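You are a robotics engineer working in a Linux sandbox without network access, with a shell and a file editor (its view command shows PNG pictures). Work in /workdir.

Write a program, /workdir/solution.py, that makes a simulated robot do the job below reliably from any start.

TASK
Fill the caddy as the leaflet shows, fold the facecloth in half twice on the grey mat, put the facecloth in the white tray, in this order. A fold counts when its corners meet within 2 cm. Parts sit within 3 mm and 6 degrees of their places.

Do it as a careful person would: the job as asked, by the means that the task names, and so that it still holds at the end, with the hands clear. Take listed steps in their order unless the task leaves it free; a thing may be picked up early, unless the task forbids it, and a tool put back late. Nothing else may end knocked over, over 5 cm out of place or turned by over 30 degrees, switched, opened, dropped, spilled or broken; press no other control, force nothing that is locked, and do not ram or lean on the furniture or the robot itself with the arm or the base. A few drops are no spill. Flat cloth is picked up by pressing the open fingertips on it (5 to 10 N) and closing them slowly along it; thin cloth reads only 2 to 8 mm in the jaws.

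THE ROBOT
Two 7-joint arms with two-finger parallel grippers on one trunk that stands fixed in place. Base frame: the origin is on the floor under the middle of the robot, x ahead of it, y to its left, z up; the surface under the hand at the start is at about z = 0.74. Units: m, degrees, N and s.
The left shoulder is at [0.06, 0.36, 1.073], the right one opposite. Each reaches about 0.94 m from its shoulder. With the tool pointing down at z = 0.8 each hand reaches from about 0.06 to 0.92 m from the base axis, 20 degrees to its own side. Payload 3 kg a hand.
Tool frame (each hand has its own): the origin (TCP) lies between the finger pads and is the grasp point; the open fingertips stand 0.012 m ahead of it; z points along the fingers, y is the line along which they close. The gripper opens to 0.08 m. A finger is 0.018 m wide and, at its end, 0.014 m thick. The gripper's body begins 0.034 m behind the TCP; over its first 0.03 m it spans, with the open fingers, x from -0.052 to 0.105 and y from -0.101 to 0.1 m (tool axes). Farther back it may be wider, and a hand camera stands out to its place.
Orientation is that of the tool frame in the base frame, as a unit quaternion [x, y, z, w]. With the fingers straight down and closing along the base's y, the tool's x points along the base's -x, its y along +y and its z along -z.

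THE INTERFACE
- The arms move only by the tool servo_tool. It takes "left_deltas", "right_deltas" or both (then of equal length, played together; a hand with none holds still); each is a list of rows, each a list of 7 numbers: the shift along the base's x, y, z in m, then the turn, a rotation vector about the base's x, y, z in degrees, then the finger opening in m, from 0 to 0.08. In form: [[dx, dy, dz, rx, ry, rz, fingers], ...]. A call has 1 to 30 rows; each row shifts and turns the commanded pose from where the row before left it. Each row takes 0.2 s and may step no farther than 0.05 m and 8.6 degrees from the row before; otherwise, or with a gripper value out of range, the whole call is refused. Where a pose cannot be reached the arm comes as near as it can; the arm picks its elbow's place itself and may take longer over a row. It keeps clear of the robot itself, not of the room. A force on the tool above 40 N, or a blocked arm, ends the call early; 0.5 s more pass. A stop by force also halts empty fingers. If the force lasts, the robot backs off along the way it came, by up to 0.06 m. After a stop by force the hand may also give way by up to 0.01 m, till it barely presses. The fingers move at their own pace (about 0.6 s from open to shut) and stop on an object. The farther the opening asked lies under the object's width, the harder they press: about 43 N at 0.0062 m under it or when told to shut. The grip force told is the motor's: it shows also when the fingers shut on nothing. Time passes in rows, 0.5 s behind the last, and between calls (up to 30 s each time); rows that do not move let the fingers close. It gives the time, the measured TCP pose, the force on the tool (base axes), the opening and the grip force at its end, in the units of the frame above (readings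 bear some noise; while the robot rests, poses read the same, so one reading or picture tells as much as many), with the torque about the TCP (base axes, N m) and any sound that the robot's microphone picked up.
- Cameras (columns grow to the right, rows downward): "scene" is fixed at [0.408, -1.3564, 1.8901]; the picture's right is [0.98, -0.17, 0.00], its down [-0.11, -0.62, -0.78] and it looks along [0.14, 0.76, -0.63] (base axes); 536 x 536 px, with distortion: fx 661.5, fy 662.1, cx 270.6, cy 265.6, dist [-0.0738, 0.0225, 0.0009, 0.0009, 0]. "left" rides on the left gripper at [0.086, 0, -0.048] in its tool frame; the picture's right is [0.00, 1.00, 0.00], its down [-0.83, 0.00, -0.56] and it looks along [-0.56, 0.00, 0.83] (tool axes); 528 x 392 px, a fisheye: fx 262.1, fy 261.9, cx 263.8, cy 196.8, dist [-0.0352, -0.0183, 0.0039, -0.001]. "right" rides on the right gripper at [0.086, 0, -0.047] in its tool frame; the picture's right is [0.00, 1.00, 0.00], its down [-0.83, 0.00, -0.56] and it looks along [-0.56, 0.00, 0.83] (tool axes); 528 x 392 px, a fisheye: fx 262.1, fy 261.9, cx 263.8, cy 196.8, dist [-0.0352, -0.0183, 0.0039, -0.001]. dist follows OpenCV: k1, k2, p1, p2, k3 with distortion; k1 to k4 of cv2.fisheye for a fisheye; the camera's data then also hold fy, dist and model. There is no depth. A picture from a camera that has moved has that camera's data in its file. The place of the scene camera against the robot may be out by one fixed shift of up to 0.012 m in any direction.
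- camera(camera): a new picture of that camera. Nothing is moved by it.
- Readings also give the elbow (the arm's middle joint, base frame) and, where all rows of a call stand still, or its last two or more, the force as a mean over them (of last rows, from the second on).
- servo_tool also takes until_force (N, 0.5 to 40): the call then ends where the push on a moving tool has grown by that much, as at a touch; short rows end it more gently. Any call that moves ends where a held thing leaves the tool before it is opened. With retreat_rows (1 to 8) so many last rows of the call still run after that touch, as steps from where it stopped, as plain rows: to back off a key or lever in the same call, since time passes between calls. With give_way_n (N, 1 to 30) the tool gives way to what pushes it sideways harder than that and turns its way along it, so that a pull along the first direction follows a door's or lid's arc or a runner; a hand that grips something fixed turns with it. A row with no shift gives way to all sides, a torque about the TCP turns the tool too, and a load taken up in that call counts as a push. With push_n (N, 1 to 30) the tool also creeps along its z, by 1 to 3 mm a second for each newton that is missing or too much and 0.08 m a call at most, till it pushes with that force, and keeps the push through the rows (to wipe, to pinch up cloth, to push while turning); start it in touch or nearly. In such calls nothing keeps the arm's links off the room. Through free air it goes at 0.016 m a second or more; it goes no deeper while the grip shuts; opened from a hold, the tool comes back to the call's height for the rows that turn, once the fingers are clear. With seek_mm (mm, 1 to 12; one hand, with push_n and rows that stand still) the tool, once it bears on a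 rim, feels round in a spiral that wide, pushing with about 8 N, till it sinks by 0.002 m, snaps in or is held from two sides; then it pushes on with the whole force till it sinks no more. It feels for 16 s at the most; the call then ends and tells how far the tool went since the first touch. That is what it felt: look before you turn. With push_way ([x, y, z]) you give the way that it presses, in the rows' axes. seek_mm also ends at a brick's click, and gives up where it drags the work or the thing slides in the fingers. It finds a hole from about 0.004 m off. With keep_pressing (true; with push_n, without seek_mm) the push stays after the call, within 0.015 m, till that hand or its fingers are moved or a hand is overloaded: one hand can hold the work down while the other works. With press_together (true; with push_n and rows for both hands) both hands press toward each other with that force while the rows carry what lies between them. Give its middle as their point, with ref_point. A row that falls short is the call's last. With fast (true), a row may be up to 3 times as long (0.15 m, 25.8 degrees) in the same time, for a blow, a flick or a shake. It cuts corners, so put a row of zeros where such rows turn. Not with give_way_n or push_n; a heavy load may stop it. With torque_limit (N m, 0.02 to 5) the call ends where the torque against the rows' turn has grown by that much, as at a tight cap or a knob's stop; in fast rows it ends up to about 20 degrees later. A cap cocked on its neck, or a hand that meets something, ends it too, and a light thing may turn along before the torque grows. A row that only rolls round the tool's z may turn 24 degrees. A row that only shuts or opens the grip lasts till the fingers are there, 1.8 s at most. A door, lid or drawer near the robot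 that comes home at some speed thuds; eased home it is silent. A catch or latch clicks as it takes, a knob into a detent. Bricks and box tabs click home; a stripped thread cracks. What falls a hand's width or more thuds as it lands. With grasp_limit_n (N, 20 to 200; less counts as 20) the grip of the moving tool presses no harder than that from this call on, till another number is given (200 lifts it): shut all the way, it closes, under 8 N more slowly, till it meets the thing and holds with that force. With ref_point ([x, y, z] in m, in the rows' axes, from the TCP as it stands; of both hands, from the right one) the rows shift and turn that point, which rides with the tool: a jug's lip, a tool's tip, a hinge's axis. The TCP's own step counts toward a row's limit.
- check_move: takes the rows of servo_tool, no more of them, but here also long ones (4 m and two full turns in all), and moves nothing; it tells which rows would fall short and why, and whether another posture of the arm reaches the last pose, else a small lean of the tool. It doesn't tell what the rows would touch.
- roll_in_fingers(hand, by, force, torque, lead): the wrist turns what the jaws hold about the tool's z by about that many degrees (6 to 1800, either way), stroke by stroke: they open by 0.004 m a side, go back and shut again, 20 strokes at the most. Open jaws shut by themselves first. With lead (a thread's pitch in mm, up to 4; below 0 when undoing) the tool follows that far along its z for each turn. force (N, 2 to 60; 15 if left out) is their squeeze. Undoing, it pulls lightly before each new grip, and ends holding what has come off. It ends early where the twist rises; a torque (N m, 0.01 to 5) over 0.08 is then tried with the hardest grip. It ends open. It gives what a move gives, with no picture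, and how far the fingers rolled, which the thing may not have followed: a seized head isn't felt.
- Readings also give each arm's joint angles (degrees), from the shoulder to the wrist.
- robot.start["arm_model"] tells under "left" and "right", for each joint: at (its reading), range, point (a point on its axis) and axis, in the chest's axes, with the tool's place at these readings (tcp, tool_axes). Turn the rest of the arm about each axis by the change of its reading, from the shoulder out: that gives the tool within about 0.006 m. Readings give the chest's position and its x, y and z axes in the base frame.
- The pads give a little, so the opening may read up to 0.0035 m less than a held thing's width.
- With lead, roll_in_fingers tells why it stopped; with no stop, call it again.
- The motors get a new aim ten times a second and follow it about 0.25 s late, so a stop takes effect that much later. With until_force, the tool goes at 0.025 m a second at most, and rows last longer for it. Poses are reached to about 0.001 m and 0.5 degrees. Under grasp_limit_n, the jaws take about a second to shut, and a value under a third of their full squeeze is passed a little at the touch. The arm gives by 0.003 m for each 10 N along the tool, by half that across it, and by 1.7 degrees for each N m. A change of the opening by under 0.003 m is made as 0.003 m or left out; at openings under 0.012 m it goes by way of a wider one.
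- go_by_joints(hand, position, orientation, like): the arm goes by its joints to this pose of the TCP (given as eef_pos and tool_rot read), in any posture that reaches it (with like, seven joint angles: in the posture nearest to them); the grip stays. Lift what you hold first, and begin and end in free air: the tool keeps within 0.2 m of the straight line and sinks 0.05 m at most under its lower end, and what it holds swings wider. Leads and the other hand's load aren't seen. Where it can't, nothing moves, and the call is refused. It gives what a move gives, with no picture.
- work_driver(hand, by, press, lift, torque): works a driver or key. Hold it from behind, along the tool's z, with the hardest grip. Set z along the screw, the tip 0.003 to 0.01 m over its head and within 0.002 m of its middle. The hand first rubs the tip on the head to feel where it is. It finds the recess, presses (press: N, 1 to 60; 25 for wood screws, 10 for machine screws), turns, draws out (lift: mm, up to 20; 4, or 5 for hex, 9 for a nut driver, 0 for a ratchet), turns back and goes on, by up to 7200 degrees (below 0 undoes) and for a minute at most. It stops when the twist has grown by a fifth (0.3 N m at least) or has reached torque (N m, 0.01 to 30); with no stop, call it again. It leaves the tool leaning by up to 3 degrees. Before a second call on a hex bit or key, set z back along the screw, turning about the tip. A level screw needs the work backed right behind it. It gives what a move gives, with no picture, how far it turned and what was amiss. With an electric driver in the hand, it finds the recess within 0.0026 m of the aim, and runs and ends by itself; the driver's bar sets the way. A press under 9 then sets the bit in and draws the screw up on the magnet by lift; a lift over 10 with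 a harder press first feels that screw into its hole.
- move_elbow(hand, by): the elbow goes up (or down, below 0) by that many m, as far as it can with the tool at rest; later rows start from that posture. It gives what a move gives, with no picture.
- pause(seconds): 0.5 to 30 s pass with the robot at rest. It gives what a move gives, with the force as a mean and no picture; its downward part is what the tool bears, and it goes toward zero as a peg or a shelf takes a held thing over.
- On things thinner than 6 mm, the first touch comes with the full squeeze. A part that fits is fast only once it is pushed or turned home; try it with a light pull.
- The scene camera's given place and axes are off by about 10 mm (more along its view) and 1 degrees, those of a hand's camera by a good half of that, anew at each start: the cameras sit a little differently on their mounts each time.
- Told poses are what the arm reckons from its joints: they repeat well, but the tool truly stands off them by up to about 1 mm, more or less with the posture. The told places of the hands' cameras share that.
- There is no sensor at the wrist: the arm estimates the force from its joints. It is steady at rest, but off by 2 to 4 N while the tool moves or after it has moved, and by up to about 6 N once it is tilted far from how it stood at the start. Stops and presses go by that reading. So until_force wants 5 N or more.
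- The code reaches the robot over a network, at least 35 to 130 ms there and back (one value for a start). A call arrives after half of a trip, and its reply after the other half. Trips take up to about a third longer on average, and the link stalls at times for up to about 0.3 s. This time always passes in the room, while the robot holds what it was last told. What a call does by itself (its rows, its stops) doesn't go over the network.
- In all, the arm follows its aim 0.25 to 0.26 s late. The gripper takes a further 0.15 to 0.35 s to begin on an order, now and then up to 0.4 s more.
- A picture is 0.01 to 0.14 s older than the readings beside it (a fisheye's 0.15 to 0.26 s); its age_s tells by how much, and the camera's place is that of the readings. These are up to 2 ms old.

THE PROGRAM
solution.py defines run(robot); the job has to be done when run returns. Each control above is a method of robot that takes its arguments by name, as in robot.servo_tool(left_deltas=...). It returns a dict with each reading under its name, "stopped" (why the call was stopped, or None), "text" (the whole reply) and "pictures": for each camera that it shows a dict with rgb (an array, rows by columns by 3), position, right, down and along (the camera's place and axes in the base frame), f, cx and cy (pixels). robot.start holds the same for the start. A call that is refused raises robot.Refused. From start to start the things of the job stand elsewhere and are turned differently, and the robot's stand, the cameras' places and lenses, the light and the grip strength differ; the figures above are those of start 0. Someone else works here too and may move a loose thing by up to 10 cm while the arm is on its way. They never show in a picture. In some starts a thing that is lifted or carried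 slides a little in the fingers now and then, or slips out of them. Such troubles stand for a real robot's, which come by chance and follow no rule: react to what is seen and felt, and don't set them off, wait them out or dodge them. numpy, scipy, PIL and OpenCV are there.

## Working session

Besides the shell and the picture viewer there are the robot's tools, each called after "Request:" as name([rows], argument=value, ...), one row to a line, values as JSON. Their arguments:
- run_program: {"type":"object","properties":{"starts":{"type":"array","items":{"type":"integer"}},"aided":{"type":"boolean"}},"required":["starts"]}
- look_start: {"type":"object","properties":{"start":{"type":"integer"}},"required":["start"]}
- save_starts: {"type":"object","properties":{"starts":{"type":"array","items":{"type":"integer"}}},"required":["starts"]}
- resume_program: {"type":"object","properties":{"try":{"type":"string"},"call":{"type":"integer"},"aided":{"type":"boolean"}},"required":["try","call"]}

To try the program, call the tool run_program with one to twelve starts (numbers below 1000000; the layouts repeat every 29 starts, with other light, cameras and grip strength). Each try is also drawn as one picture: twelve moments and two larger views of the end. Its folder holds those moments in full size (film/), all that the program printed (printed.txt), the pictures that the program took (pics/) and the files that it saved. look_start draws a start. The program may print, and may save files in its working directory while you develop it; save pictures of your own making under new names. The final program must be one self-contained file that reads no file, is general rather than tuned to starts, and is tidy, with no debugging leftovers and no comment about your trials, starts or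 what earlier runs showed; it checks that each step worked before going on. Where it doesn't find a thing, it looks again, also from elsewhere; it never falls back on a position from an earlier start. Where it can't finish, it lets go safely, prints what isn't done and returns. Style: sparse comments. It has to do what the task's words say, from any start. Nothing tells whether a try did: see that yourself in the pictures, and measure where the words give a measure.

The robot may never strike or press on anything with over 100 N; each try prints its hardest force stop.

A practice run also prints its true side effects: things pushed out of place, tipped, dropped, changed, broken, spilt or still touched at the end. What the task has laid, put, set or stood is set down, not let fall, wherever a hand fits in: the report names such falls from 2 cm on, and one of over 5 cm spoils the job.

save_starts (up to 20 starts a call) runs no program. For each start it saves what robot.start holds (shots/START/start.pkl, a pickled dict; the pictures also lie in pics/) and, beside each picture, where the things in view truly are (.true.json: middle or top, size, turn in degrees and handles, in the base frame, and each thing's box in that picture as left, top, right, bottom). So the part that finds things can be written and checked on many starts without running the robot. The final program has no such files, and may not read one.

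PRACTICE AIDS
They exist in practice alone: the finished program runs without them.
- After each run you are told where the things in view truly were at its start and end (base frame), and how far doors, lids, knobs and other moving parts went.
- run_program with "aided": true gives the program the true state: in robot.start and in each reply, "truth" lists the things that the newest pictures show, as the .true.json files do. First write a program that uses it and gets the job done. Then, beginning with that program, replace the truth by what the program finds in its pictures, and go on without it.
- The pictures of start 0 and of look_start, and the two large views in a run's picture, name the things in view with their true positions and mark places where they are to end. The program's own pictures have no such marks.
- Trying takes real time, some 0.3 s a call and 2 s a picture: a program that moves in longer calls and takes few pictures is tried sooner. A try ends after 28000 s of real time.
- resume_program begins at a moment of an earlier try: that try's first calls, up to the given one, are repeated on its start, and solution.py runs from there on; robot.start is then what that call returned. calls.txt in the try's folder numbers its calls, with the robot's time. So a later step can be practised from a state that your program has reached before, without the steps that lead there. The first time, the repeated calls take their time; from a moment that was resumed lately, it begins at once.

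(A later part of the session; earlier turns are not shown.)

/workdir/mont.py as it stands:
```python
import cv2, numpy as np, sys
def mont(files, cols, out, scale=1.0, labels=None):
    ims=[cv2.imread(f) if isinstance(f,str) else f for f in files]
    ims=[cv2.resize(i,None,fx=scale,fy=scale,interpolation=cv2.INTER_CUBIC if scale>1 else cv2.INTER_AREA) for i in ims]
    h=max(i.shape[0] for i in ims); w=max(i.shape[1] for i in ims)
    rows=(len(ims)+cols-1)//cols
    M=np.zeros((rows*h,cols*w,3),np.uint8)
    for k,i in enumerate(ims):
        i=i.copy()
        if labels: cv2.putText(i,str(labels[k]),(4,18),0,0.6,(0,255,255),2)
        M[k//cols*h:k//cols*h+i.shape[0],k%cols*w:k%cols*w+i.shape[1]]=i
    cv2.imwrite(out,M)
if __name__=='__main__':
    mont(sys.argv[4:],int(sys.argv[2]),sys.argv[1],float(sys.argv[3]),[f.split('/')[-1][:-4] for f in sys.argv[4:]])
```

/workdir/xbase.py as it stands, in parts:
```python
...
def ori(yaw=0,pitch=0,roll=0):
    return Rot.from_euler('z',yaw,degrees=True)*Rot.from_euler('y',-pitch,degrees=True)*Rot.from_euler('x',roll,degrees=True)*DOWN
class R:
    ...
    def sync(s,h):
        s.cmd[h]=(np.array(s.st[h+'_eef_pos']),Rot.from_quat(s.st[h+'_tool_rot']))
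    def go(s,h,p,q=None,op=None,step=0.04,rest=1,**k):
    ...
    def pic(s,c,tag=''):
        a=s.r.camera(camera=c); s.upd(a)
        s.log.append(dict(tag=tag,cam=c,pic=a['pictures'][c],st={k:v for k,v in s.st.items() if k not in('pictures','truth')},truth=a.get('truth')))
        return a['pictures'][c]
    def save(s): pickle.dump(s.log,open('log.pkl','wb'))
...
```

```bash
cd /workdir; ls runs/004_start0; head -14 runs/004_start0/printed.txt | cut -c1-300; python3 -c "
from mont import *
import pickle
L=pickle.load(open('runs/004_start0/log.pkl','rb'))
f=lambda t:[cv2.rotate(l['pic']['rgb'][...,::-1].copy(),cv2.ROTATE_180) for l in L if l['tag']==t]
mont(f('hand'),3,'v/a.png',1.0)
"
```

```text
calls.txt
film
film.png
log.pkl
pics
printed.txt
solution.py
<class 'list'> [{'name': 'manicure caddy', 'centre': [0.792, 0.342, 0.752], 'size': [0.235, 0.135, 0.024], 'yaw': 83.0, 'tilt': 0, 'foot_top_z': [0.74, 0.764]}, {'name': 'hand mist bottle', 'centre': [0.736, 0.498, 0.783], 'size': [0.03, 0.03, 0.086], 'yaw': 88.0, 'tilt': 0, 'foot_top_z': [0.74, 0.8
left [0.7763 0.342  0.9444] err [-0.3  0.1 -0.2] [0. 0. 0.] F [0.5, 0.5, -0.4] op 0.0799 None
left [0.8143 0.342  0.8894] err [-2.7  0.7  2. ] [-0.01 -0.75 -0.11] F [-0.2, 0.7, -0.1] op 0.0799 None
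left [0.7898 0.3393 0.917 ] err [-2.6  0.2  2.6] [ 0.4  -0.32  0.05] F [-0.8, -1.0, -0.1] op 0.0799 None
left [0.792  0.3385 0.917 ] err [-2.6 -0.   1.8] [ 0.41 -0.08  0.  ] F [-0.1, 1.3, -0.5] op 0.0799 None
left [0.8086 0.3222 0.8818] err [-2.7 -0.1  1.8] [0.45 0.42 0.1 ] F [-0.8, -0.5, -0.1] op 0.0799 None
left [0.792  0.358  0.8835] err [-2.7 -0.3  2.1] [ 0.45 -0.17 -0.05] F [0.0, 0.2, -0.5] op 0.0799 None
left [0.7718 0.342  0.8735] err [-3.4  0.7  2.8] [ 0.23 -0.34  0.23] F [0.9, -0.5, 0.4] op 0.0799 None
left [0.7898 0.3447 0.917 ] err [-3.1  0.7  2.5] [-0.29 -0.62 -0.05] F [0.7, 0.4, 1.0] op 0.0799 None
left [0.792  0.3455 0.917 ] err [-3.2  0.7  2.6] [-0.65 -0.   -0.16] F [0.4, 0.1, 0.1] op 0.0799 None
left [0.792  0.326  0.8835] err [-2.6  0.8  2.8] [-0.78 -0.16 -0.03] F [0.5, 0.6, 1.7] op 0.0799 None
left [0.7173 0.342  0.9804] err [-3.   0.7  3. ] [-0.01 -0.67  0.11] F [0.3, 0.2, -0.2] op 0.0799 None
left [0.736 0.498 0.85 ] err [-2.7  0.3  3.4] [-0.23 -0.69  0.11] F [-0.2, -0.3, -0.7] op 0.0799 None
left [0.736 0.498 0.85 ] err [-2.6  0.4  3.1] [-0.47 -0.13 -0.26] F [-0.4, 0.3, -1.0] op 0.0799 None
```

View /workdir/v/a.png

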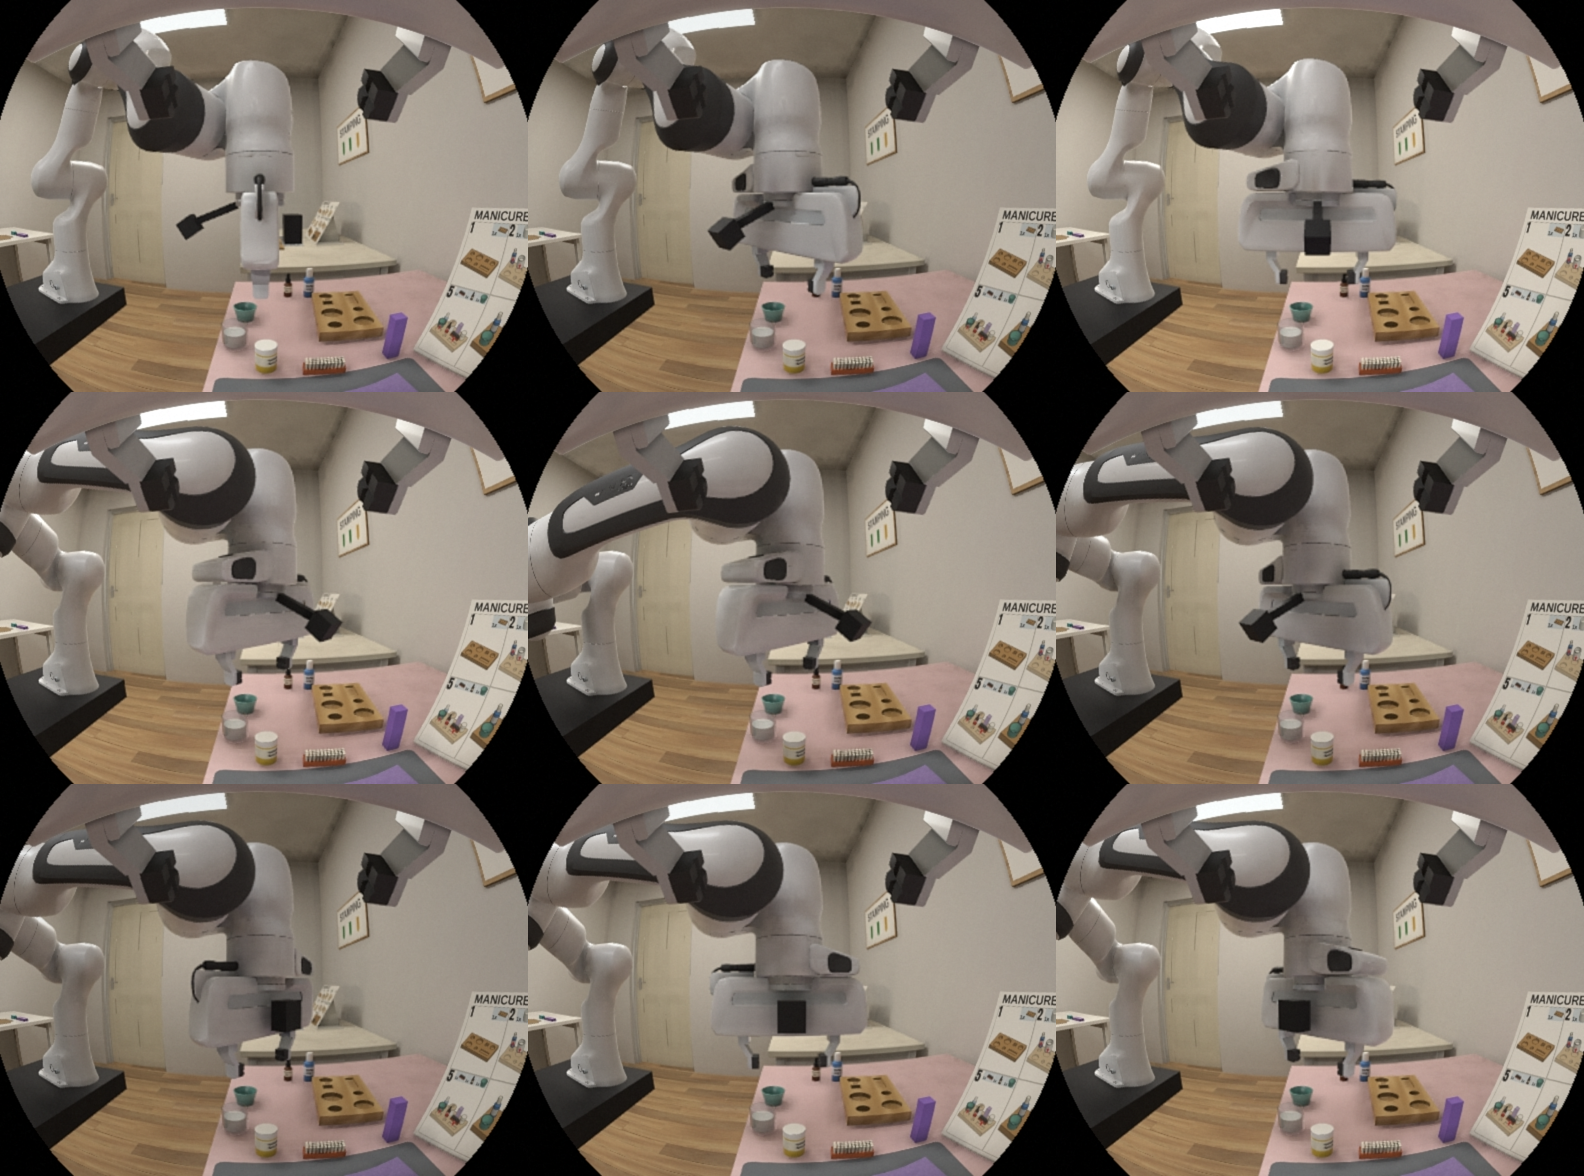

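```bash
cd /workdir; cat > cam.py <<'E'
import numpy as np, cv2, pickle
from scipy.spatial.transform import Rotation as Rot
class V:
    def __init__(s,pic,corr=None):
        s.pic=pic; s.rgb=pic['rgb']
        R=np.array([pic['right'],pic['down'],pic['along']]).T
        u,_,vt=np.linalg.svd(R); s.R0=u@vt; s.p0=np.array(pic['position'],float)
        s.set(np.zeros(6) if corr is None else corr)
    def set(s,c):
        s.R=s.R0@Rot.from_rotvec(c[3:]).as_matrix(); s.p=s.p0+s.R0@c[:3]
    def proj(s,P):
        q=(np.asarray(P,float)-s.p)@s.R; k=s.pic['dist']
        r=np.hypot(q[...,0],q[...,1])+1e-12; t=np.arctan2(r,q[...,2]); t2=t*t
        d=t*(1+t2*(k[0]+t2*(k[1]+t2*(k[2]+t2*k[3]))))/r
        return np.stack([s.pic['f']*d*q[...,0]+s.pic['cx'],s.pic['fy']*d*q[...,1]+s.pic['cy']],-1)
    def warp(s,P):
        uv=s.proj(P).astype(np.float32)
        return cv2.remap(s.rgb,uv[...,0],uv[...,1],cv2.INTER_CUBIC)
def plane(o,a,b,ra,rb,res):
    A,B=np.meshgrid(np.arange(ra[0],ra[1],res),np.arange(rb[0],rb[1],res))
    return np.array(o)+A[...,None]*np.array(a)+B[...,None]*np.array(b)
def grid(im,ra,rb,res,step=0.01):
    im=np.ascontiguousarray(im[...,::-1]); o=im.copy()
    for k in range(int(np.ceil(ra[0]/step)),int(ra[1]/step)+1):
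        x=int(round((k*step-ra[0])/res)); cv2.line(o,(x,0),(x,im.shape[0]),(0,255,255) if k%5==0 else (255,255,0),1)
    for k in range(int(np.ceil(rb[0]/step)),int(rb[1]/step)+1):
        x=int(round((k*step-rb[0])/res)); cv2.line(o,(0,x),(im.shape[1],x),(0,255,255) if k%5==0 else (255,255,0),1)
    im=cv2.addWeighted(im,0.75,o,0.25,0)
    for k in range(int(np.ceil(ra[0]/step)),int(ra[1]/step)+1):
        if k%2==0: cv2.putText(im,'%d'%round(k*step*1000),(int((k*step-ra[0])/res)-8,10),0,0.33,(0,0,255),1)
    for k in range(int(np.ceil(rb[0]/step)),int(rb[1]/step)+1):
        if k%2==0: cv2.putText(im,'%d'%round(k*step*1000),(0,int((k*step-rb[0])/res)+3),0,0.33,(0,0,255),1)
    return im
E
python3 -c "
from cam import *; from mont import *
L=pickle.load(open('runs/004_start0/log.pkl','rb'))
H=[l for l in L if l['tag']=='hand']
ims=[]
for l,ax in ((H[0],0),(H[2],1)):
    v=V(l['pic']); R=Rot.from_quat(l['st']['left_tool_rot']).as_matrix(); p=l['st']['left_eef_pos']
    ra,rb=(-.125,.125),(-.16,.03)
    ims.append(grid(v.warp(plane(p,R[:,ax],R[:,2],ra,rb,.0004)),ra,rb,.0004))
C=[l for l in L if l['tag']=='caddy']
a=np.radians(83)
for l in (C[1],C[5]):
    v=V(l['pic']); ra,rb=(-.125,.125),(-.08,.08)
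    ims.append(grid(v.warp(plane([.792,.342,.764],[np.cos(a),np.sin(a),0],[np.sin(a),-np.cos(a),0],ra,rb,.0004)),ra,rb,.0004))
mont(ims,2,'v/a.png')
"
```

```text
(no output)
```

View /workdir/v/a.png

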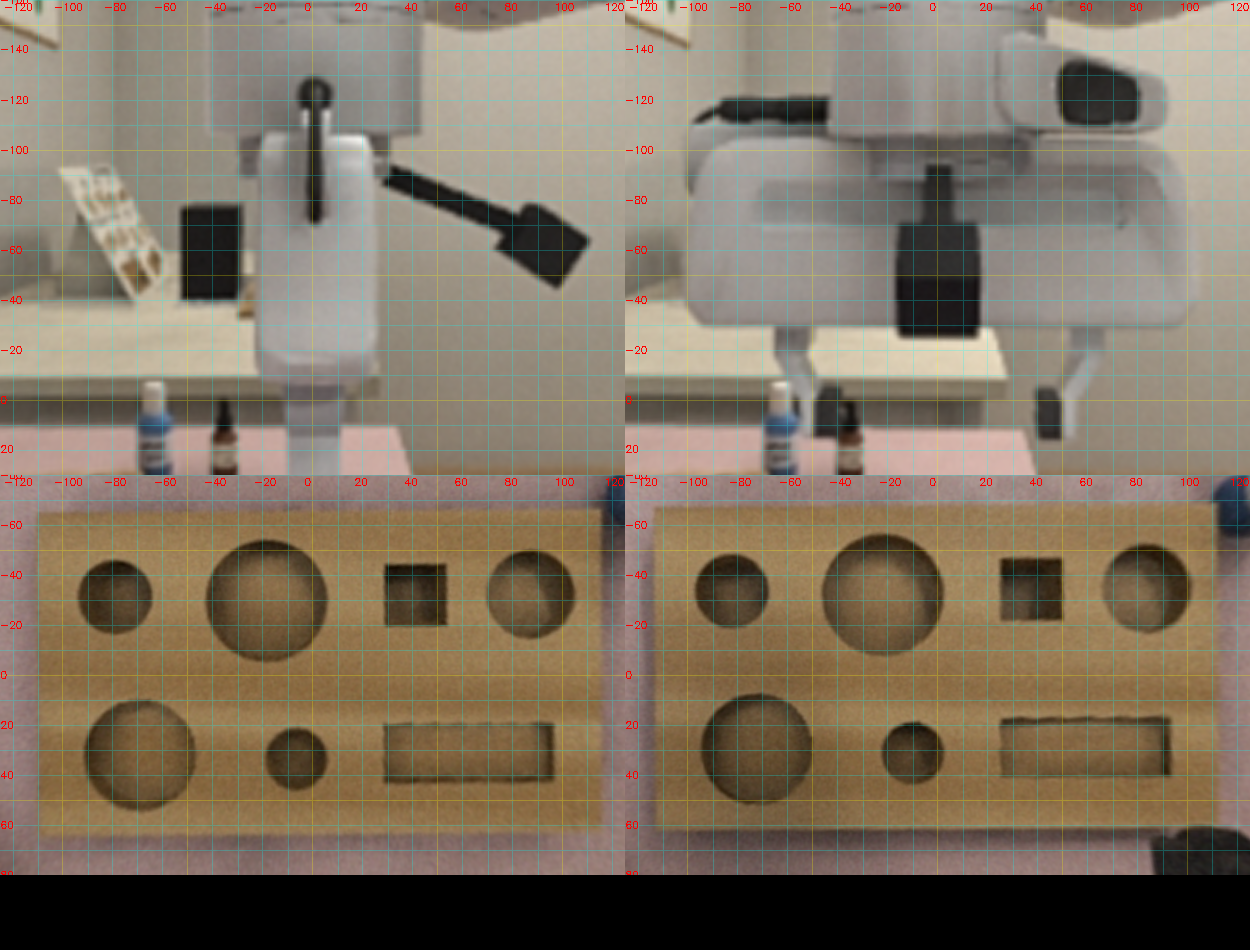

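```bash
cd /workdir; cat > ba.py <<'E'
from cam import *; from mont import *
from scipy.optimize import least_squares
import sys
L=pickle.load(open('runs/004_start0/log.pkl','rb'))
C=[V(l['pic']) for l in L if l['tag']=='caddy']
# u,v,w,h
G0=np.array([[-87,33,31,0],[-22,33,51,0],[41,33,26,26],[88,33,37,0],[-76,-33,46,0],[-10,-33,26,0],[63,-33,72,25],[0,0,235,135]])/1000
def curves(G):
    P=[];N=[];I=[]
    for k,(u,v,w,h) in enumerate(G):
        if G0[k,3]==0:
            a=np.linspace(0,2*np.pi,48,endpoint=False); n=np.c_[np.cos(a),np.sin(a)]
            P.append([u,v]+n*w/2);N.append(n);I+= [k]*48
        else:
            for n,e,l in (((1,0),w,h),((-1,0),w,h),((0,1),h,w),((0,-1),h,w)):
                n=np.array(n,float);t=np.array([-n[1],n[0]]);m=int(G0[k,3 if n[0] else 2]/0.003)
                s=np.linspace(-.42,.42,m)[:,None]
                P.append([u,v]+n*e/2+t*s*l);N.append(np.tile(n,(m,1)));I+=[k]*m
    return np.vstack(P),np.vstack(N),np.array(I)
def world(P,x):
    c,s=np.cos(x[2]),np.sin(x[2])
    return np.c_[x[0]+c*P[:,0]-s*P[:,1],x[1]+s*P[:,0]+c*P[:,1],np.full(len(P),x[3])]
def unpack(x):
    G=G0.copy(); G+=x[10:42].reshape(8,4); return x[:6],x[6:10],G,x[42:].reshape(-1,3)
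x=np.r_[np.zeros(6),.792,.342,np.radians(83),.764,np.zeros(32),np.zeros(3*len(C))]
for it,rng in enumerate([10,8,5,3,2.5,2,2]):
    c,ps,G,off=unpack(x); P,N,I=curves(G); M=[]
    for v,o in zip(C,off):
        v.set(c); u=v.proj(world(P,ps)+o); un=v.proj(world(P+N*1e-4,ps)+o)-u; t=v.proj(world(P+N[:,::-1]*[-1e-4,1e-4],ps)+o)-u
        t/=np.linalg.norm(t,axis=1)[:,None]; n=t[:,::-1]*[-1,1]; n*=np.sign((n*un).sum(1))[:,None]
        s=np.arange(-rng-1,rng+1.01,.25)
        im=v.rgb.astype(np.float32)
        pr=0
        for dt in (-1.5,-.5,.5,1.5):
            q=(u[:,None]+n[:,None]*s[None,:,None]+t[:,None]*dt).astype(np.float32)
            pr=pr+cv2.remap(im,q[...,0],q[...,1],cv2.INTER_CUBIC)/4
        f=np.where((I==7)[:,None],(pr[...,2]-0.8*pr[...,1])*1.0,pr.mean(-1))
        g=f[:,8:]-f[:,:-8]; s2=s[4:-4]
        k=g.argmax(1).clip(1,g.shape[1]-2); i=np.arange(len(k))
        a,b,cc=g[i,k-1],g[i,k],g[i,k+1]
        d=s2[k]+.25*np.clip(.5*(a-cc)/(a-2*b+cc-1e-6),-1,1)
        ok=(b>6)&(abs(d)<rng-.3)&(u[:,1]>3)&(u[:,1]<330)&(np.hypot(*(u-[264,197]).T)<255)
        out=((v.p-world(P,ps))[:,:2]*(world(P+N,ps)-world(P,ps))[:,:2]).sum(1)
        ok&=(I<7)|(out<0)
        M.append((ok,u+n*d[:,None],n))
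    def res(x,split=False):
        c,ps,G,off=unpack(x); P,N,I=curves(G); W=world(P,ps); r=[]
        for v,o,(ok,q,n) in zip(C,off,M):
            v.set(c); r.append(((v.proj(W+o)-q)*n).sum(1)[ok])
        if split: return r
        w=np.full((8,4),100. if it>1 else 1e5); w[7,:2]=1e5
        return np.r_[np.concatenate(r),(x[10:42].reshape(8,4)*w).ravel(),x[42:]*(4000 if it>2 else 1e5)]
    x=least_squares(res,x,loss='soft_l1',f_scale=.5 if it>2 else 1.5,x_scale=1e-3).x
    print(it,[ (len(r),round(float(np.median(abs(r))),2)) for r in res(x,True)])
c,ps,G,off=unpack(x)
np.set_printoptions(precision=2,suppress=True)
print(c[:3]*1000,np.degrees(c[3:]),ps*1000,np.degrees(ps[2]));print(G*1000);print(off*1000)
np.save('corr0L.npy',c)
E
time python3 ba.py
```

```text
0 [(502, 0.31), (580, 0.52), (568, 0.37), (579, 0.4), (501, 0.47), (577, 0.49), (491, 0.33), (500, 0.39), (577, 0.41), (574, 0.51), (502, 0.39)]
1 [(502, 0.27), (580, 0.41), (579, 0.34), (580, 0.35), (502, 0.39), (580, 0.41), (502, 0.3), (502, 0.27), (580, 0.27), (580, 0.32), (502, 0.33)]
2 [(502, 0.14), (580, 0.31), (579, 0.27), (580, 0.19), (502, 0.13), (580, 0.16), (502, 0.15), (502, 0.11), (580, 0.16), (580, 0.26), (502, 0.25)]
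3 [(502, 0.11), (580, 0.12), (579, 0.13), (580, 0.15), (502, 0.12), (580, 0.13), (502, 0.12), (502, 0.1), (580, 0.14), (580, 0.14), (502, 0.14)]
4 [(502, 0.11), (580, 0.12), (579, 0.13), (580, 0.14), (502, 0.12), (580, 0.13), (502, 0.12), (502, 0.1), (580, 0.14), (580, 0.15), (500, 0.13)]
5 [(502, 0.11), (580, 0.12), (579, 0.12), (575, 0.14), (499, 0.12), (576, 0.13), (502, 0.12), (500, 0.1), (580, 0.13), (579, 0.15), (501, 0.13)]
6 [(502, 0.11), (580, 0.12), (579, 0.13), (576, 0.15), (499, 0.12), (576, 0.14), (502, 0.12), (500, 0.1), (580, 0.13), (579, 0.14), (500, 0.13)]
[-4.06 -0.58 -7.13] [-0.2   0.19  0.25] [ 791.86  341.93 1451.53  764.14] 83.16650424419898
[[-84.45  31.9   30.41   0.  ]
 [-21.96  29.93  50.41   0.  ]
 [ 39.61  31.87  25.74  25.63]
 [ 87.29  31.86  36.51   0.  ]
 [-74.53 -33.55  46.06   0.  ]
 [-10.09 -35.66  25.52  -0.  ]
 [ 61.43 -33.66  70.63  24.9 ]
 [ -0.     0.   233.4  134.14]]
[[ 0.07  0.02  0.03]
 [-0.99 -0.08 -0.12]
 [ 0.13  0.3   0.15]
 [ 0.01  0.2   0.04]
 [ 0.07 -0.03  0.18]
 [ 0.05 -0.03  0.16]
 [-0.17 -0.03 -0.2 ]
 [-0.    0.02 -0.1 ]
 [-0.01 -0.17 -0.05]
 [ 0.12 -0.1   0.07]
 [-0.25  0.08 -0.26]]
real	0m15.242s
user	0m21.501s
sys	0m0.870s
```

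```bash
cd /workdir; cat > t.py <<'E'
from cam import *; from mont import *
L=pickle.load(open('runs/004_start0/log.pkl','rb'))
c=np.load('corr0L.npy')
ims=[]
for n in ['hand mist bottle','cuticle oil dropper','finger bowl','cotton pad jar','hand balm tub','scrubbing brush','buffer block','lid']:
    for l in [l for l in L if l['tag']==n][:3 if n!='lid' else 4][-3:]:
        v=V(l['pic'],c if n!='lid' else None)
        t=[t for t in l['truth'] if n in t['name']][0]
        u=v.proj(t['centre']).astype(int); im=cv2.copyMakeBorder(v.rgb[...,::-1],80,80,80,80,0)
        ims.append(cv2.rotate(im[u[1]+5:u[1]+155,u[0]+25:u[0]+135].copy(),cv2.ROTATE_180))
mont(ims,6,'v/a.png',2.2)
E
python3 t.py
```

```text
(no output)
```

View /workdir/v/a.png

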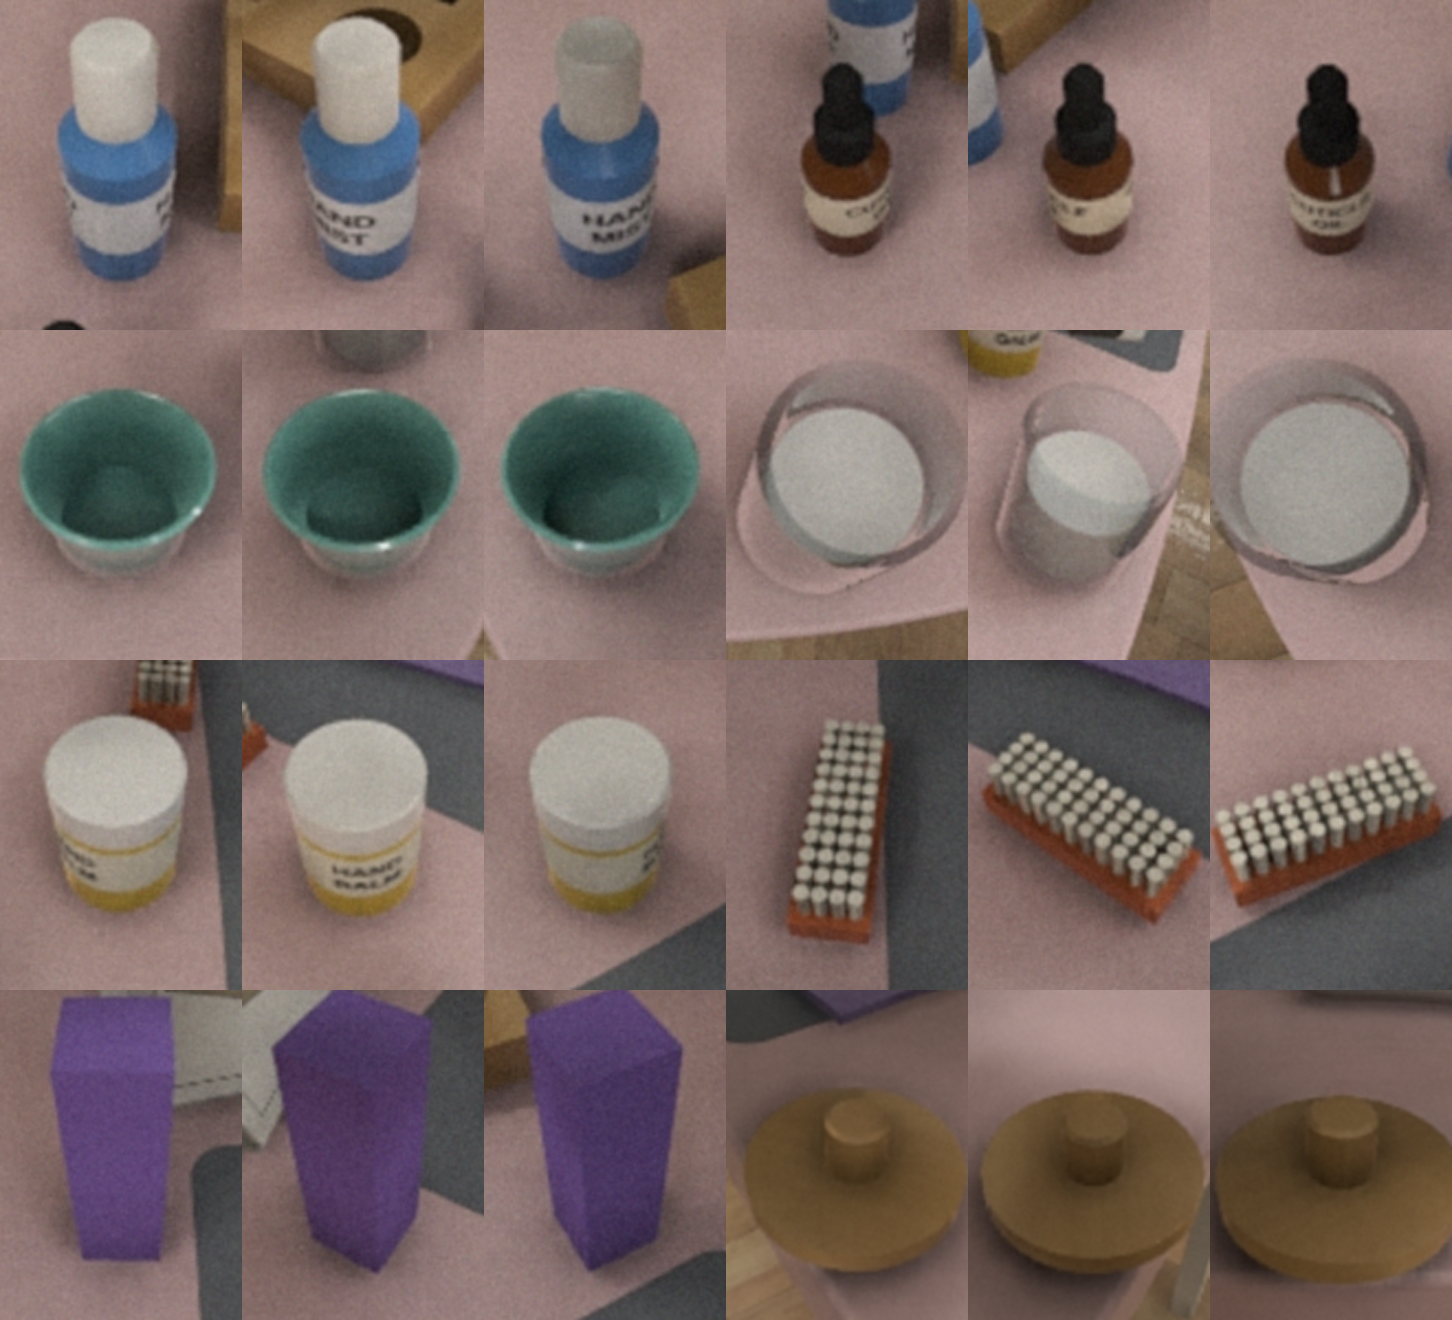

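```bash
cd /workdir; cat xbase.py > solution.py; cat >> solution.py <<'E'
PK={'hand mist bottle':(-84.5,31.9,.076),'cotton pad jar':(-22,29.9,.042),'buffer block':(39.6,31.9,.072),'hand balm tub':(87.3,31.9,.044),
    'finger bowl':(-74.5,-33.6,.032),'cuticle oil dropper':(-10.1,-35.7,.053),'scrubbing brush':(61.4,-33.7,.024),'wooden jar lid':(-22,29.9,.029)}
def wrap(a,m): return (a+m/2)%m-m/2
def run(robot):
    r=R(robot)
    r.go('right',[0.6,-0.3,0.95],ori(0))
    c=r.T['wooden jar lid']['centre']
    r.go('right',[c[0],c[1],0.82],ori(0)); r.pic('right','hover lid'); c=r.T['wooden jar lid']['centre']
    r.go('right',[c[0],c[1],0.769],ori(0),op=0.04); r.go('right',r.cmd['right'][0],op=0,grasp_limit_n=30); r.pic('right','grip lid')
    r.go('right',[c[0],c[1],0.85]); r.go('right',[0.6,-0.08,0.92],ori(90))
    r.go('left',[0.6,0.02,1.08],ori(-90,56)) if 0 else None
    r.go('left',[0.6,0.1,1.0],ori(-90,56)); r.go('left',[0.6,0.02,0.945]); r.pic('left','side lid'); r.pic('right','held lid')
    r.go('left',[0.6,0.3,1.0],ori(0))
    r.go('right',[0.55,0.02,0.8],ori(0)); r.go('right',[0.55,0.02,0.76],until_force=6); r.sync('right'); r.go('right',r.cmd['right'][0],op=0.05); r.go('right',[0.55,0.02,0.9]); r.pic('right','lid down')
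    r.go('right',[0.6,-0.1,0.945],ori(90,56),op=0.08); r.go('right',[0.6,0.0,0.945])
    for n,py,ly in [('cotton pad jar',0,0),('hand mist bottle',0,90),('hand balm tub',-45,0),('buffer block',None,90),('wooden jar lid',0,0),('scrubbing brush',None,0),('finger bowl',0,-20),('cuticle oil dropper',0,0)]:
        print('=====',n)
        u,v,g=PK[n]
        if 'lid' in n: r.go('right',[0.55,-0.3,1.0],ori(0))
        for k in range(2):
            t=r.T[n]; c=t['centre']
            if 'block' in n: py=wrap(t['yaw'],90)
            if 'brush' in n: py=wrap(t['yaw']+90,180)
            r.go('left',[c[0],c[1],0.92],ori(py),op=0.08); r.go('left',[c[0],c[1],0.86],rest=2); r.pic('left','hover '+n)
            if np.linalg.norm(np.subtract(r.T[n]['centre'],c))<0.003: break
        z=t['foot_top_z'][0]+g
        r.go('left',[c[0],c[1],z],step=0.02,rest=2); r.pic('left','pre '+n)
        r.go('left',[c[0],c[1],z],op=0,grasp_limit_n=30); print(r.st['left_grip_force'])
        r.go('left',[c[0],c[1],0.92],step=0.03)
        if 'lid' not in n:
            r.go('left',[0.6,0.2,0.93],ori(-90)); r.go('left',[0.6,0.1,0.9+g/2],rest=2); r.pic('right','side '+n); r.pic('left','held '+n); r.go('left',[0.6,0.2,0.93])
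        t=r.T['manicure caddy']; a=np.radians(t['yaw'])
        p=np.array(t['centre'][:2])+np.array([u*np.cos(a)-v*np.sin(a),u*np.sin(a)+v*np.cos(a)])/1000
        y=wrap(t['yaw']+90,180)+ly
        top=r.T['cotton pad jar']['foot_top_z'][1] if 'lid' in n else 0.764
        r.go('left',[*p,0.93],ori(y)); r.go('left',[*p,top+g+0.015],rest=2); r.pic('left','over '+n)
        r.go('left',[*p,top+g-0.025],step=0.005,until_force=6); r.sync('left')
        d=top+g-r.cmd['left'][0][2]; print('depth',d)
        if d<0.004:
            r.st=robot.servo_tool(left_deltas=[[0]*6+[0]]*3,push_n=8,seek_mm=3); r.sync('left'); print(r.st['text'][:200],r.st['text'][-500:]); print('depth',top+g-r.cmd['left'][0][2])
        r.pic('left','in '+n)
        r.go('left',r.cmd['left'][0],op=min(0.08,r.st['left_opening']+0.01)); r.go('left',[*r.cmd['left'][0][:2],0.92],step=0.03,rest=2); r.pic('left','after '+n)
        print(r.T[n],p); r.save()
E
```

```text
(no output)
```

Request:
run_program(starts=[1], aided=true)

```text
start 1: the program ran to its end; ended at 267 s after 179 calls; force stops 0; side effects: none; picture: runs/005_start1/film.png
truly, at the start (base frame, m): manicure caddy middle [0.786, 0.289, 0.752], turned -92.0 degrees; hand mist bottle middle [0.78, 0.509, 0.783], turned 40.0 degrees; cotton pad jar middle [0.666, 0.262, 0.765], turned -81.0 degrees; buffer block middle [0.603, 0.486, 0.782], turned 55.0 degrees; hand balm tub middle [0.664, 0.162, 0.766], turned -11.0 degrees; finger bowl middle [0.611, 0.36, 0.757], turned -122.0 degrees; cuticle oil dropper middle [0.556, 0.249, 0.775], turned -162.0 degrees; scrubbing brush middle [0.592, 0.165, 0.752], turned 128.0 degrees; wooden jar lid middle [0.55, -0.371, 0.753], turned 26.0 degrees; facecloth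 middle [0.721, -0.085, 0.743], its own corners [[0.601, 0.093, 0.743], [0.553, -0.205, 0.743], [0.832, -0.256, 0.743], [0.88, 0.041, 0.744]], 100% lying open; grey mat top [0.695, -0.06, 0.74], turned -90.0 degrees; tray top [0.704, -0.372, 0.744], turned -90.0 degrees; white tray middle [0.704, -0.372, 0.755], turned -90.0 degrees
truly, at the end (base frame, m): manicure caddy middle [0.78, 0.289, 0.752], turned -93.0 degrees; hand mist bottle middle [0.816, 0.372, 0.794], turned 127.0 degrees; cotton pad jar middle [0.81, 0.309, 0.777], turned -81.0 degrees; buffer block middle [0.809, 0.248, 0.79], turned 177.0 degrees; hand balm tub middle [0.807, 0.199, 0.778], turned 30.0 degrees; finger bowl middle [0.607, 0.298, 0.764], turned -74.0 degrees; cuticle oil dropper middle [0.744, 0.301, 0.787], turned -167.0 degrees; scrubbing brush middle [0.742, 0.229, 0.77], turned 87.0 degrees; wooden jar lid middle [0.811, 0.309, 0.808], turned 27.0 degrees; facecloth middle [0.721, -0.085, 0.743], its own corners [[0.601, 0.093, 0.743], [0.553, -0.205, 0.743], [0.832, -0.256, 0.743], [0.88, 0.041, 0.744]], 100% lying open; grey mat top [0.695, -0.06, 0.74], turned -90.0 degrees; tray top [0.704, -0.372, 0.744], turned -90.0 degrees; white tray middle [0.704, -0.372, 0.755], turned -90.0 degrees; manicure leaflet middle [1.003, 0.054, 0.873], turned -84.0 degrees
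eft [0.556 0.249 0.793] err [-0.1  0.2  0.6] [-0.11 -0.23  0.  ] F [-0.2, -0.2, 0.0] op 0.0798 None
left [0.556 0.249 0.793] err [0.2 0.4 2.1] [-0.11 -0.34  0.  ] F [-1.1, -0.2, 3.7] op 0.0148 None
27.2
left [0.556 0.249 0.92 ] err [-0.2  1.   0.4] [-0.11 -0.23  0.  ] F [1.5, 0.0, -1.4] op 0.0148 None
left [0.6  0.2  0.93] err [ 0.  -0.1 -0.3] [-0.08  0.08  0.16] F [0.1, 1.4, 0.2] op 0.0148 None
left [0.6    0.1    0.9265] err [-0.5  0.2 -0.5] [ 0.   -0.16 -0.16] F [0.2, 0.3, 0.2] op 0.0148 None
left [0.6  0.2  0.93] err [0.1 0.7 0.3] [-0.    0.16 -0.  ] F [-0.8, -0.6, -0.2] op 0.0148 None
left [0.7449 0.301  0.93  ] err [ 0.3  0.3 -0.6] [ 0.23 -0.12 -0.44] F [-1.4, 0.2, -0.9] op 0.0148 None
left [0.7449 0.301  0.832 ] err [ 0.1  0.1 -0.7] [-0.12 -0.23  0.14] F [2.1, -0.2, -1.2] op 0.0148 None
left [0.7449 0.301  0.792 ] err [ 0.3  0.1 27. ] [-0.12 -0.11  0.14] F [0.9, 1.1, -0.4] op 0.0148 stopped in row 5 (left hand): the force on the tool changed by as much as was asked; the commanded pose now lies on the row's line, as far along as the tool got
time: 245.5
left_eef_pos: [0.7452, 0.3011, 0.819]
left_tool_rot: [0.025, 1.0, -0.001, 0.001]
left_contact_force: [0.9, 1.1, -0.4]
left_ft_torque: [-0.12, 0.18, 0.03]
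left_opening: 0.0148
left_grip_force: 27.1
left_joint angles: [20.1, 44.6, -17.6, 93.3, 17.7, 44.7, -8.3]
left_elbow: [0.3301, 0.2881,
depth -0.0019999999999998908
time: 263.3
left_eef_pos: [0.746, 0.3009, 0.8076]
left_tool_rot: [0.013, 1.0, -0.002, 0.002]
left_contact_force: [-2.4, 0.0, 6.1]
left_mean force: [-1.23, -0.63, 7.1]
left_ft_torque: [0.08, -0.17, -0. ontact_force: [-0.2, -0.4, -0.6]
right_mean force: [-0.4, -0.28, -0.82]
right_ft_torque: [0.18, -0.04, 0.06]
right_opening: 0.0799
right_grip_force: 0.1
right_joint angles: [-53.3, -8.2, 59.7, 134.6, 9.3, 49.7, 0.6]
right_elbow: [0.1149, -0.3139, 1.3918]
left joints allow a turn about the tool's z of: [240.0, -140.0]
the left tool went since the first touch: [0.0007, -0.0004, -0.0012]
chest position: [-0.0003, 0.0001, 1.0729]
chest axes: [[1.0, 0.0, 0.0002], [0.0, 1.0, 0.0], [-0.0002, 0.0, 1.0]]
depth 0.009400000000000075
left [0.746  0.3009 0.8076] err [-0.1  0.   0. ] [0. 0. 0.] F [-0.8, -0.6, -2.2] op 0.0251 None
left [0.746  0.3009 0.92  ] err [-1.9 -0.4 -4.5] [ 0.12 -0.   -1.26] F [-0.8, -0.2, -0.9] op 0.0251 None
{'name': 'cuticle oil dropper', 'centre': [0.744, 0.301, 0.787], 'size': [0.025, 0.025, 0.071], 'yaw': -167.0, 'tilt': 0, 'foot_top_z': [0.752, 0.823]} [0.74487752 0.30095455]
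```

```bash
cd /workdir; grep -E "=====|depth|name|first touch|stopped|^[0-9.]+$" runs/005_start1/printed.txt | cut -c1-190; sed -n '/== finger/,/== cuti/p' runs/005_start1/printed.txt | grep -E "^left \[" | cut -c1-250; cat runs/005_start1/calls.txt | grep -B1 -A1 -n "^17[0-9]"|head -12
```

```text
right [0.55 0.02 0.76] err [ 0.  -0.7  9.1] [0.   0.11 0.34] F [0.8, -0.8, -0.1] op 0.013 stopped in row 2 (right hand): the force on the tool changed by as much as was asked; the commanded 
===== cotton pad jar
27.4
left [0.8166 0.3099 0.781 ] err [-0.6 -1.3 24. ] [ 0.22 -0.35  0.17] F [-1.2, -0.5, 0.2] op 0.0489 stopped in row 5 (left hand): the force on the tool changed by as much as was asked; the co
depth 0.0010000000000000009
the left tool went since the first touch: [-0.0074, 0.0002, -0.0001]
stopped in row 3 (left hand): it sank and bears again, or is held from two sides; the commanded pose is now the measured one
depth 0.012800000000000034
{'name': 'cotton pad jar', 'centre': [0.81, 0.309, 0.777], 'size': [0.05, 0.05, 0.05], 'yaw': -82.0, 'tilt': 0, 'foot_top_z': [0.752, 0.802]} [0.81664957 0.3099431 ]
===== hand mist bottle
26.8
left [0.8153 0.3717 0.815 ] err [ 1.   0.5 24.5] [-0.16  0.   -0.32] F [-1.0, -0.2, -0.6] op 0.0183 stopped in row 6 (left hand): the force on the tool changed by as much as was asked; the c
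depth 0.0004999999999999449
the left tool went since the first touch: [-0.0001, 0.0004, -0.0119]
stopped in row 3 (left hand): it sank and bears again, or is held from two sides; the commanded pose is now the measured one
depth 0.012499999999999956
{'name': 'hand mist bottle', 'centre': [0.816, 0.372, 0.794], 'size': [0.03, 0.03, 0.086], 'yaw': 127.0, 'tilt': 0, 'foot_top_z': [0.751, 0.837]} [0.81527867 0.37171468]
===== hand balm tub
26.7
left [0.8073 0.2002 0.783 ] err [-0.7 -0.8 12.7] [ 0.    0.   -0.21] F [0.1, 0.4, 0.6] op 0.0358 stopped in row 9 (left hand): the force on the tool changed by as much as was asked; the comm
depth 0.012300000000000089
{'name': 'hand balm tub', 'centre': [0.807, 0.199, 0.778], 'size': [0.037, 0.037, 0.052], 'yaw': 30.0, 'tilt': 0, 'foot_top_z': [0.752, 0.804]} [0.80728735 0.20015012]
===== buffer block
27.1
left [0.8098 0.2478 0.811 ] err [-0.8  0.3  9.7] [-0.08  0.08  0.41] F [0.9, 0.3, -0.2] op 0.0171 stopped in row 9 (left hand): the force on the tool changed by as much as was asked; the com
depth 0.01529999999999998
{'name': 'buffer block', 'centre': [0.809, 0.248, 0.79], 'size': [0.025, 0.025, 0.085], 'yaw': 177.0, 'tilt': 0, 'foot_top_z': [0.748, 0.833]} [0.80978378 0.24778475]
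===== wooden jar lid
26.7
left [0.811  0.3094 0.806 ] err [ 0.7 -0.7 17.6] [-0.11  0.12  0.02] F [0.1, -0.6, -0.2] op 0.013 stopped in row 7 (left hand): the force on the tool changed by as much as was asked; the com
depth 0.007400000000000073
{'name': 'wooden jar lid', 'centre': [0.811, 0.309, 0.808], 'size': [0.052, 0.052, 0.027], 'yaw': 27.0, 'tilt': 0, 'foot_top_z': [0.795, 0.822]} [0.81101041 0.309405  ]
===== scrubbing brush
26.9
left [0.7431 0.2294 0.763 ] err [-0.5 -0.  19.3] [-0.   -0.11  0.02] F [-0.3, -0.3, 0.9] op 0.0631 stopped in row 6 (left hand): the force on the tool changed by as much as was asked; the co
depth 0.005700000000000038
{'name': 'scrubbing brush', 'centre': [0.742, 0.229, 0.77], 'size': [0.07, 0.024, 0.024], 'yaw': 87.0, 'tilt': 0, 'foot_top_z': [0.758, 0.782]} [0.74313276 0.22944787]
===== finger bowl
20.8
depth 0.02529999999999999
{'name': 'finger bowl', 'centre': [0.607, 0.298, 0.764], 'size': [0.056, 0.055, 0.035], 'yaw': -74.0, 'tilt': 79, 'foot_top_z': [0.728, 0.799]} [0.75034508 0.36515639]
===== cuticle oil dropper
27.2
left [0.7449 0.301  0.792 ] err [ 0.3  0.1 27. ] [-0.12 -0.11  0.14] F [0.9, 1.1, -0.4] op 0.0148 stopped in row 5 (left hand): the force on the tool changed by as much as was asked; the com
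depth -0.0019999999999998908
the left tool went since the first touch: [0.0007, -0.0004, -0.0012]
depth 0.009400000000000075
{'name': 'cuticle oil dropper', 'centre': [0.744, 0.301, 0.787], 'size': [0.025, 0.025, 0.071], 'yaw': -167.0, 'tilt': 0, 'foot_top_z': [0.752, 0.823]} [0.74487752 0.30095455]
left [0.611 0.36  0.92 ] err [ 0.   0.8 -0.1] [-0.11 -0.11 -0.23] F [0.3, 0.9, -0.6] op 0.0799 None
left [0.611 0.36  0.86 ] err [ 0.5  0.5 -0.3] [-0.11  0.   -0.23] F [0.1, -0.2, 0.1] op 0.0799 None
left [0.611 0.36  0.772] err [ 0.4  1.  -0.8] [-0.23 -0.11 -0.23] F [-0.4, 1.2, 0.1] op 0.0799 None
left [0.611 0.36  0.772] err [ 0.1  1.  -0.7] [-0.11  0.   -0.23] F [-0.7, 1.3, 0.4] op 0.0 None
left [0.611 0.36  0.92 ] err [-0.1  0.6  0.2] [-0.11 -0.11 -0.23] F [-0.6, 1.5, -1.4] op 0.0 None
left [0.6  0.2  0.93] err [ 0.4  1.4 -0.8] [ 0.    0.   -0.16] F [-0.6, 1.0, -1.0] op 0.0 None
left [0.6   0.1   0.916] err [ 0.5  1.  -1.1] [ 0.    0.   -0.16] F [-0.4, 0.2, -1.4] op 0.0 None
left [0.6  0.2  0.93] err [ 0.3  1.7 -1. ] [-0.08 -0.08 -0.  ] F [0.9, -0.5, 0.0] op 0.0 None
left [0.7503 0.3652 0.93  ] err [-0.   1.3 -0.4] [ 0.11 -0.02 -0.32] F [-0.6, 1.0, -0.1] op 0.0 None
left [0.7503 0.3652 0.811 ] err [ 0.7  1.9 -1.1] [ 0.11 -0.02 -0.18] F [0.2, 1.0, 0.1] op 0.0 None
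left [0.7503 0.3652 0.771 ] err [ 0.7  1.5 -0.3] [ 0.11 -0.02 -0.18] F [0.4, 1.1, -0.4] op 0.0 None
left [0.751  0.3667 0.7707] err [-0.1 -0.1  0.1] [0. 0. 0.] F [-0.2, 1.0, -0.4] op 0.0099 None
left [0.751  0.3667 0.92  ] err [-0.4  0.2  0. ] [0. 0. 0.] F [0.3, -0.7, 0.3] op 0.0099 None
169-169 238.0 s camera
170:170 239.5 s servo_tool
171:171 242.4 s servo_tool
172:172 244.0 s servo_tool
173:173 244.1 s camera
174:174 245.5 s servo_tool
175:175 263.3 s servo_tool
176:176 263.3 s camera
177:177 265.1 s servo_tool
178:178 266.9 s servo_tool
179:179 267.0 s camera
```

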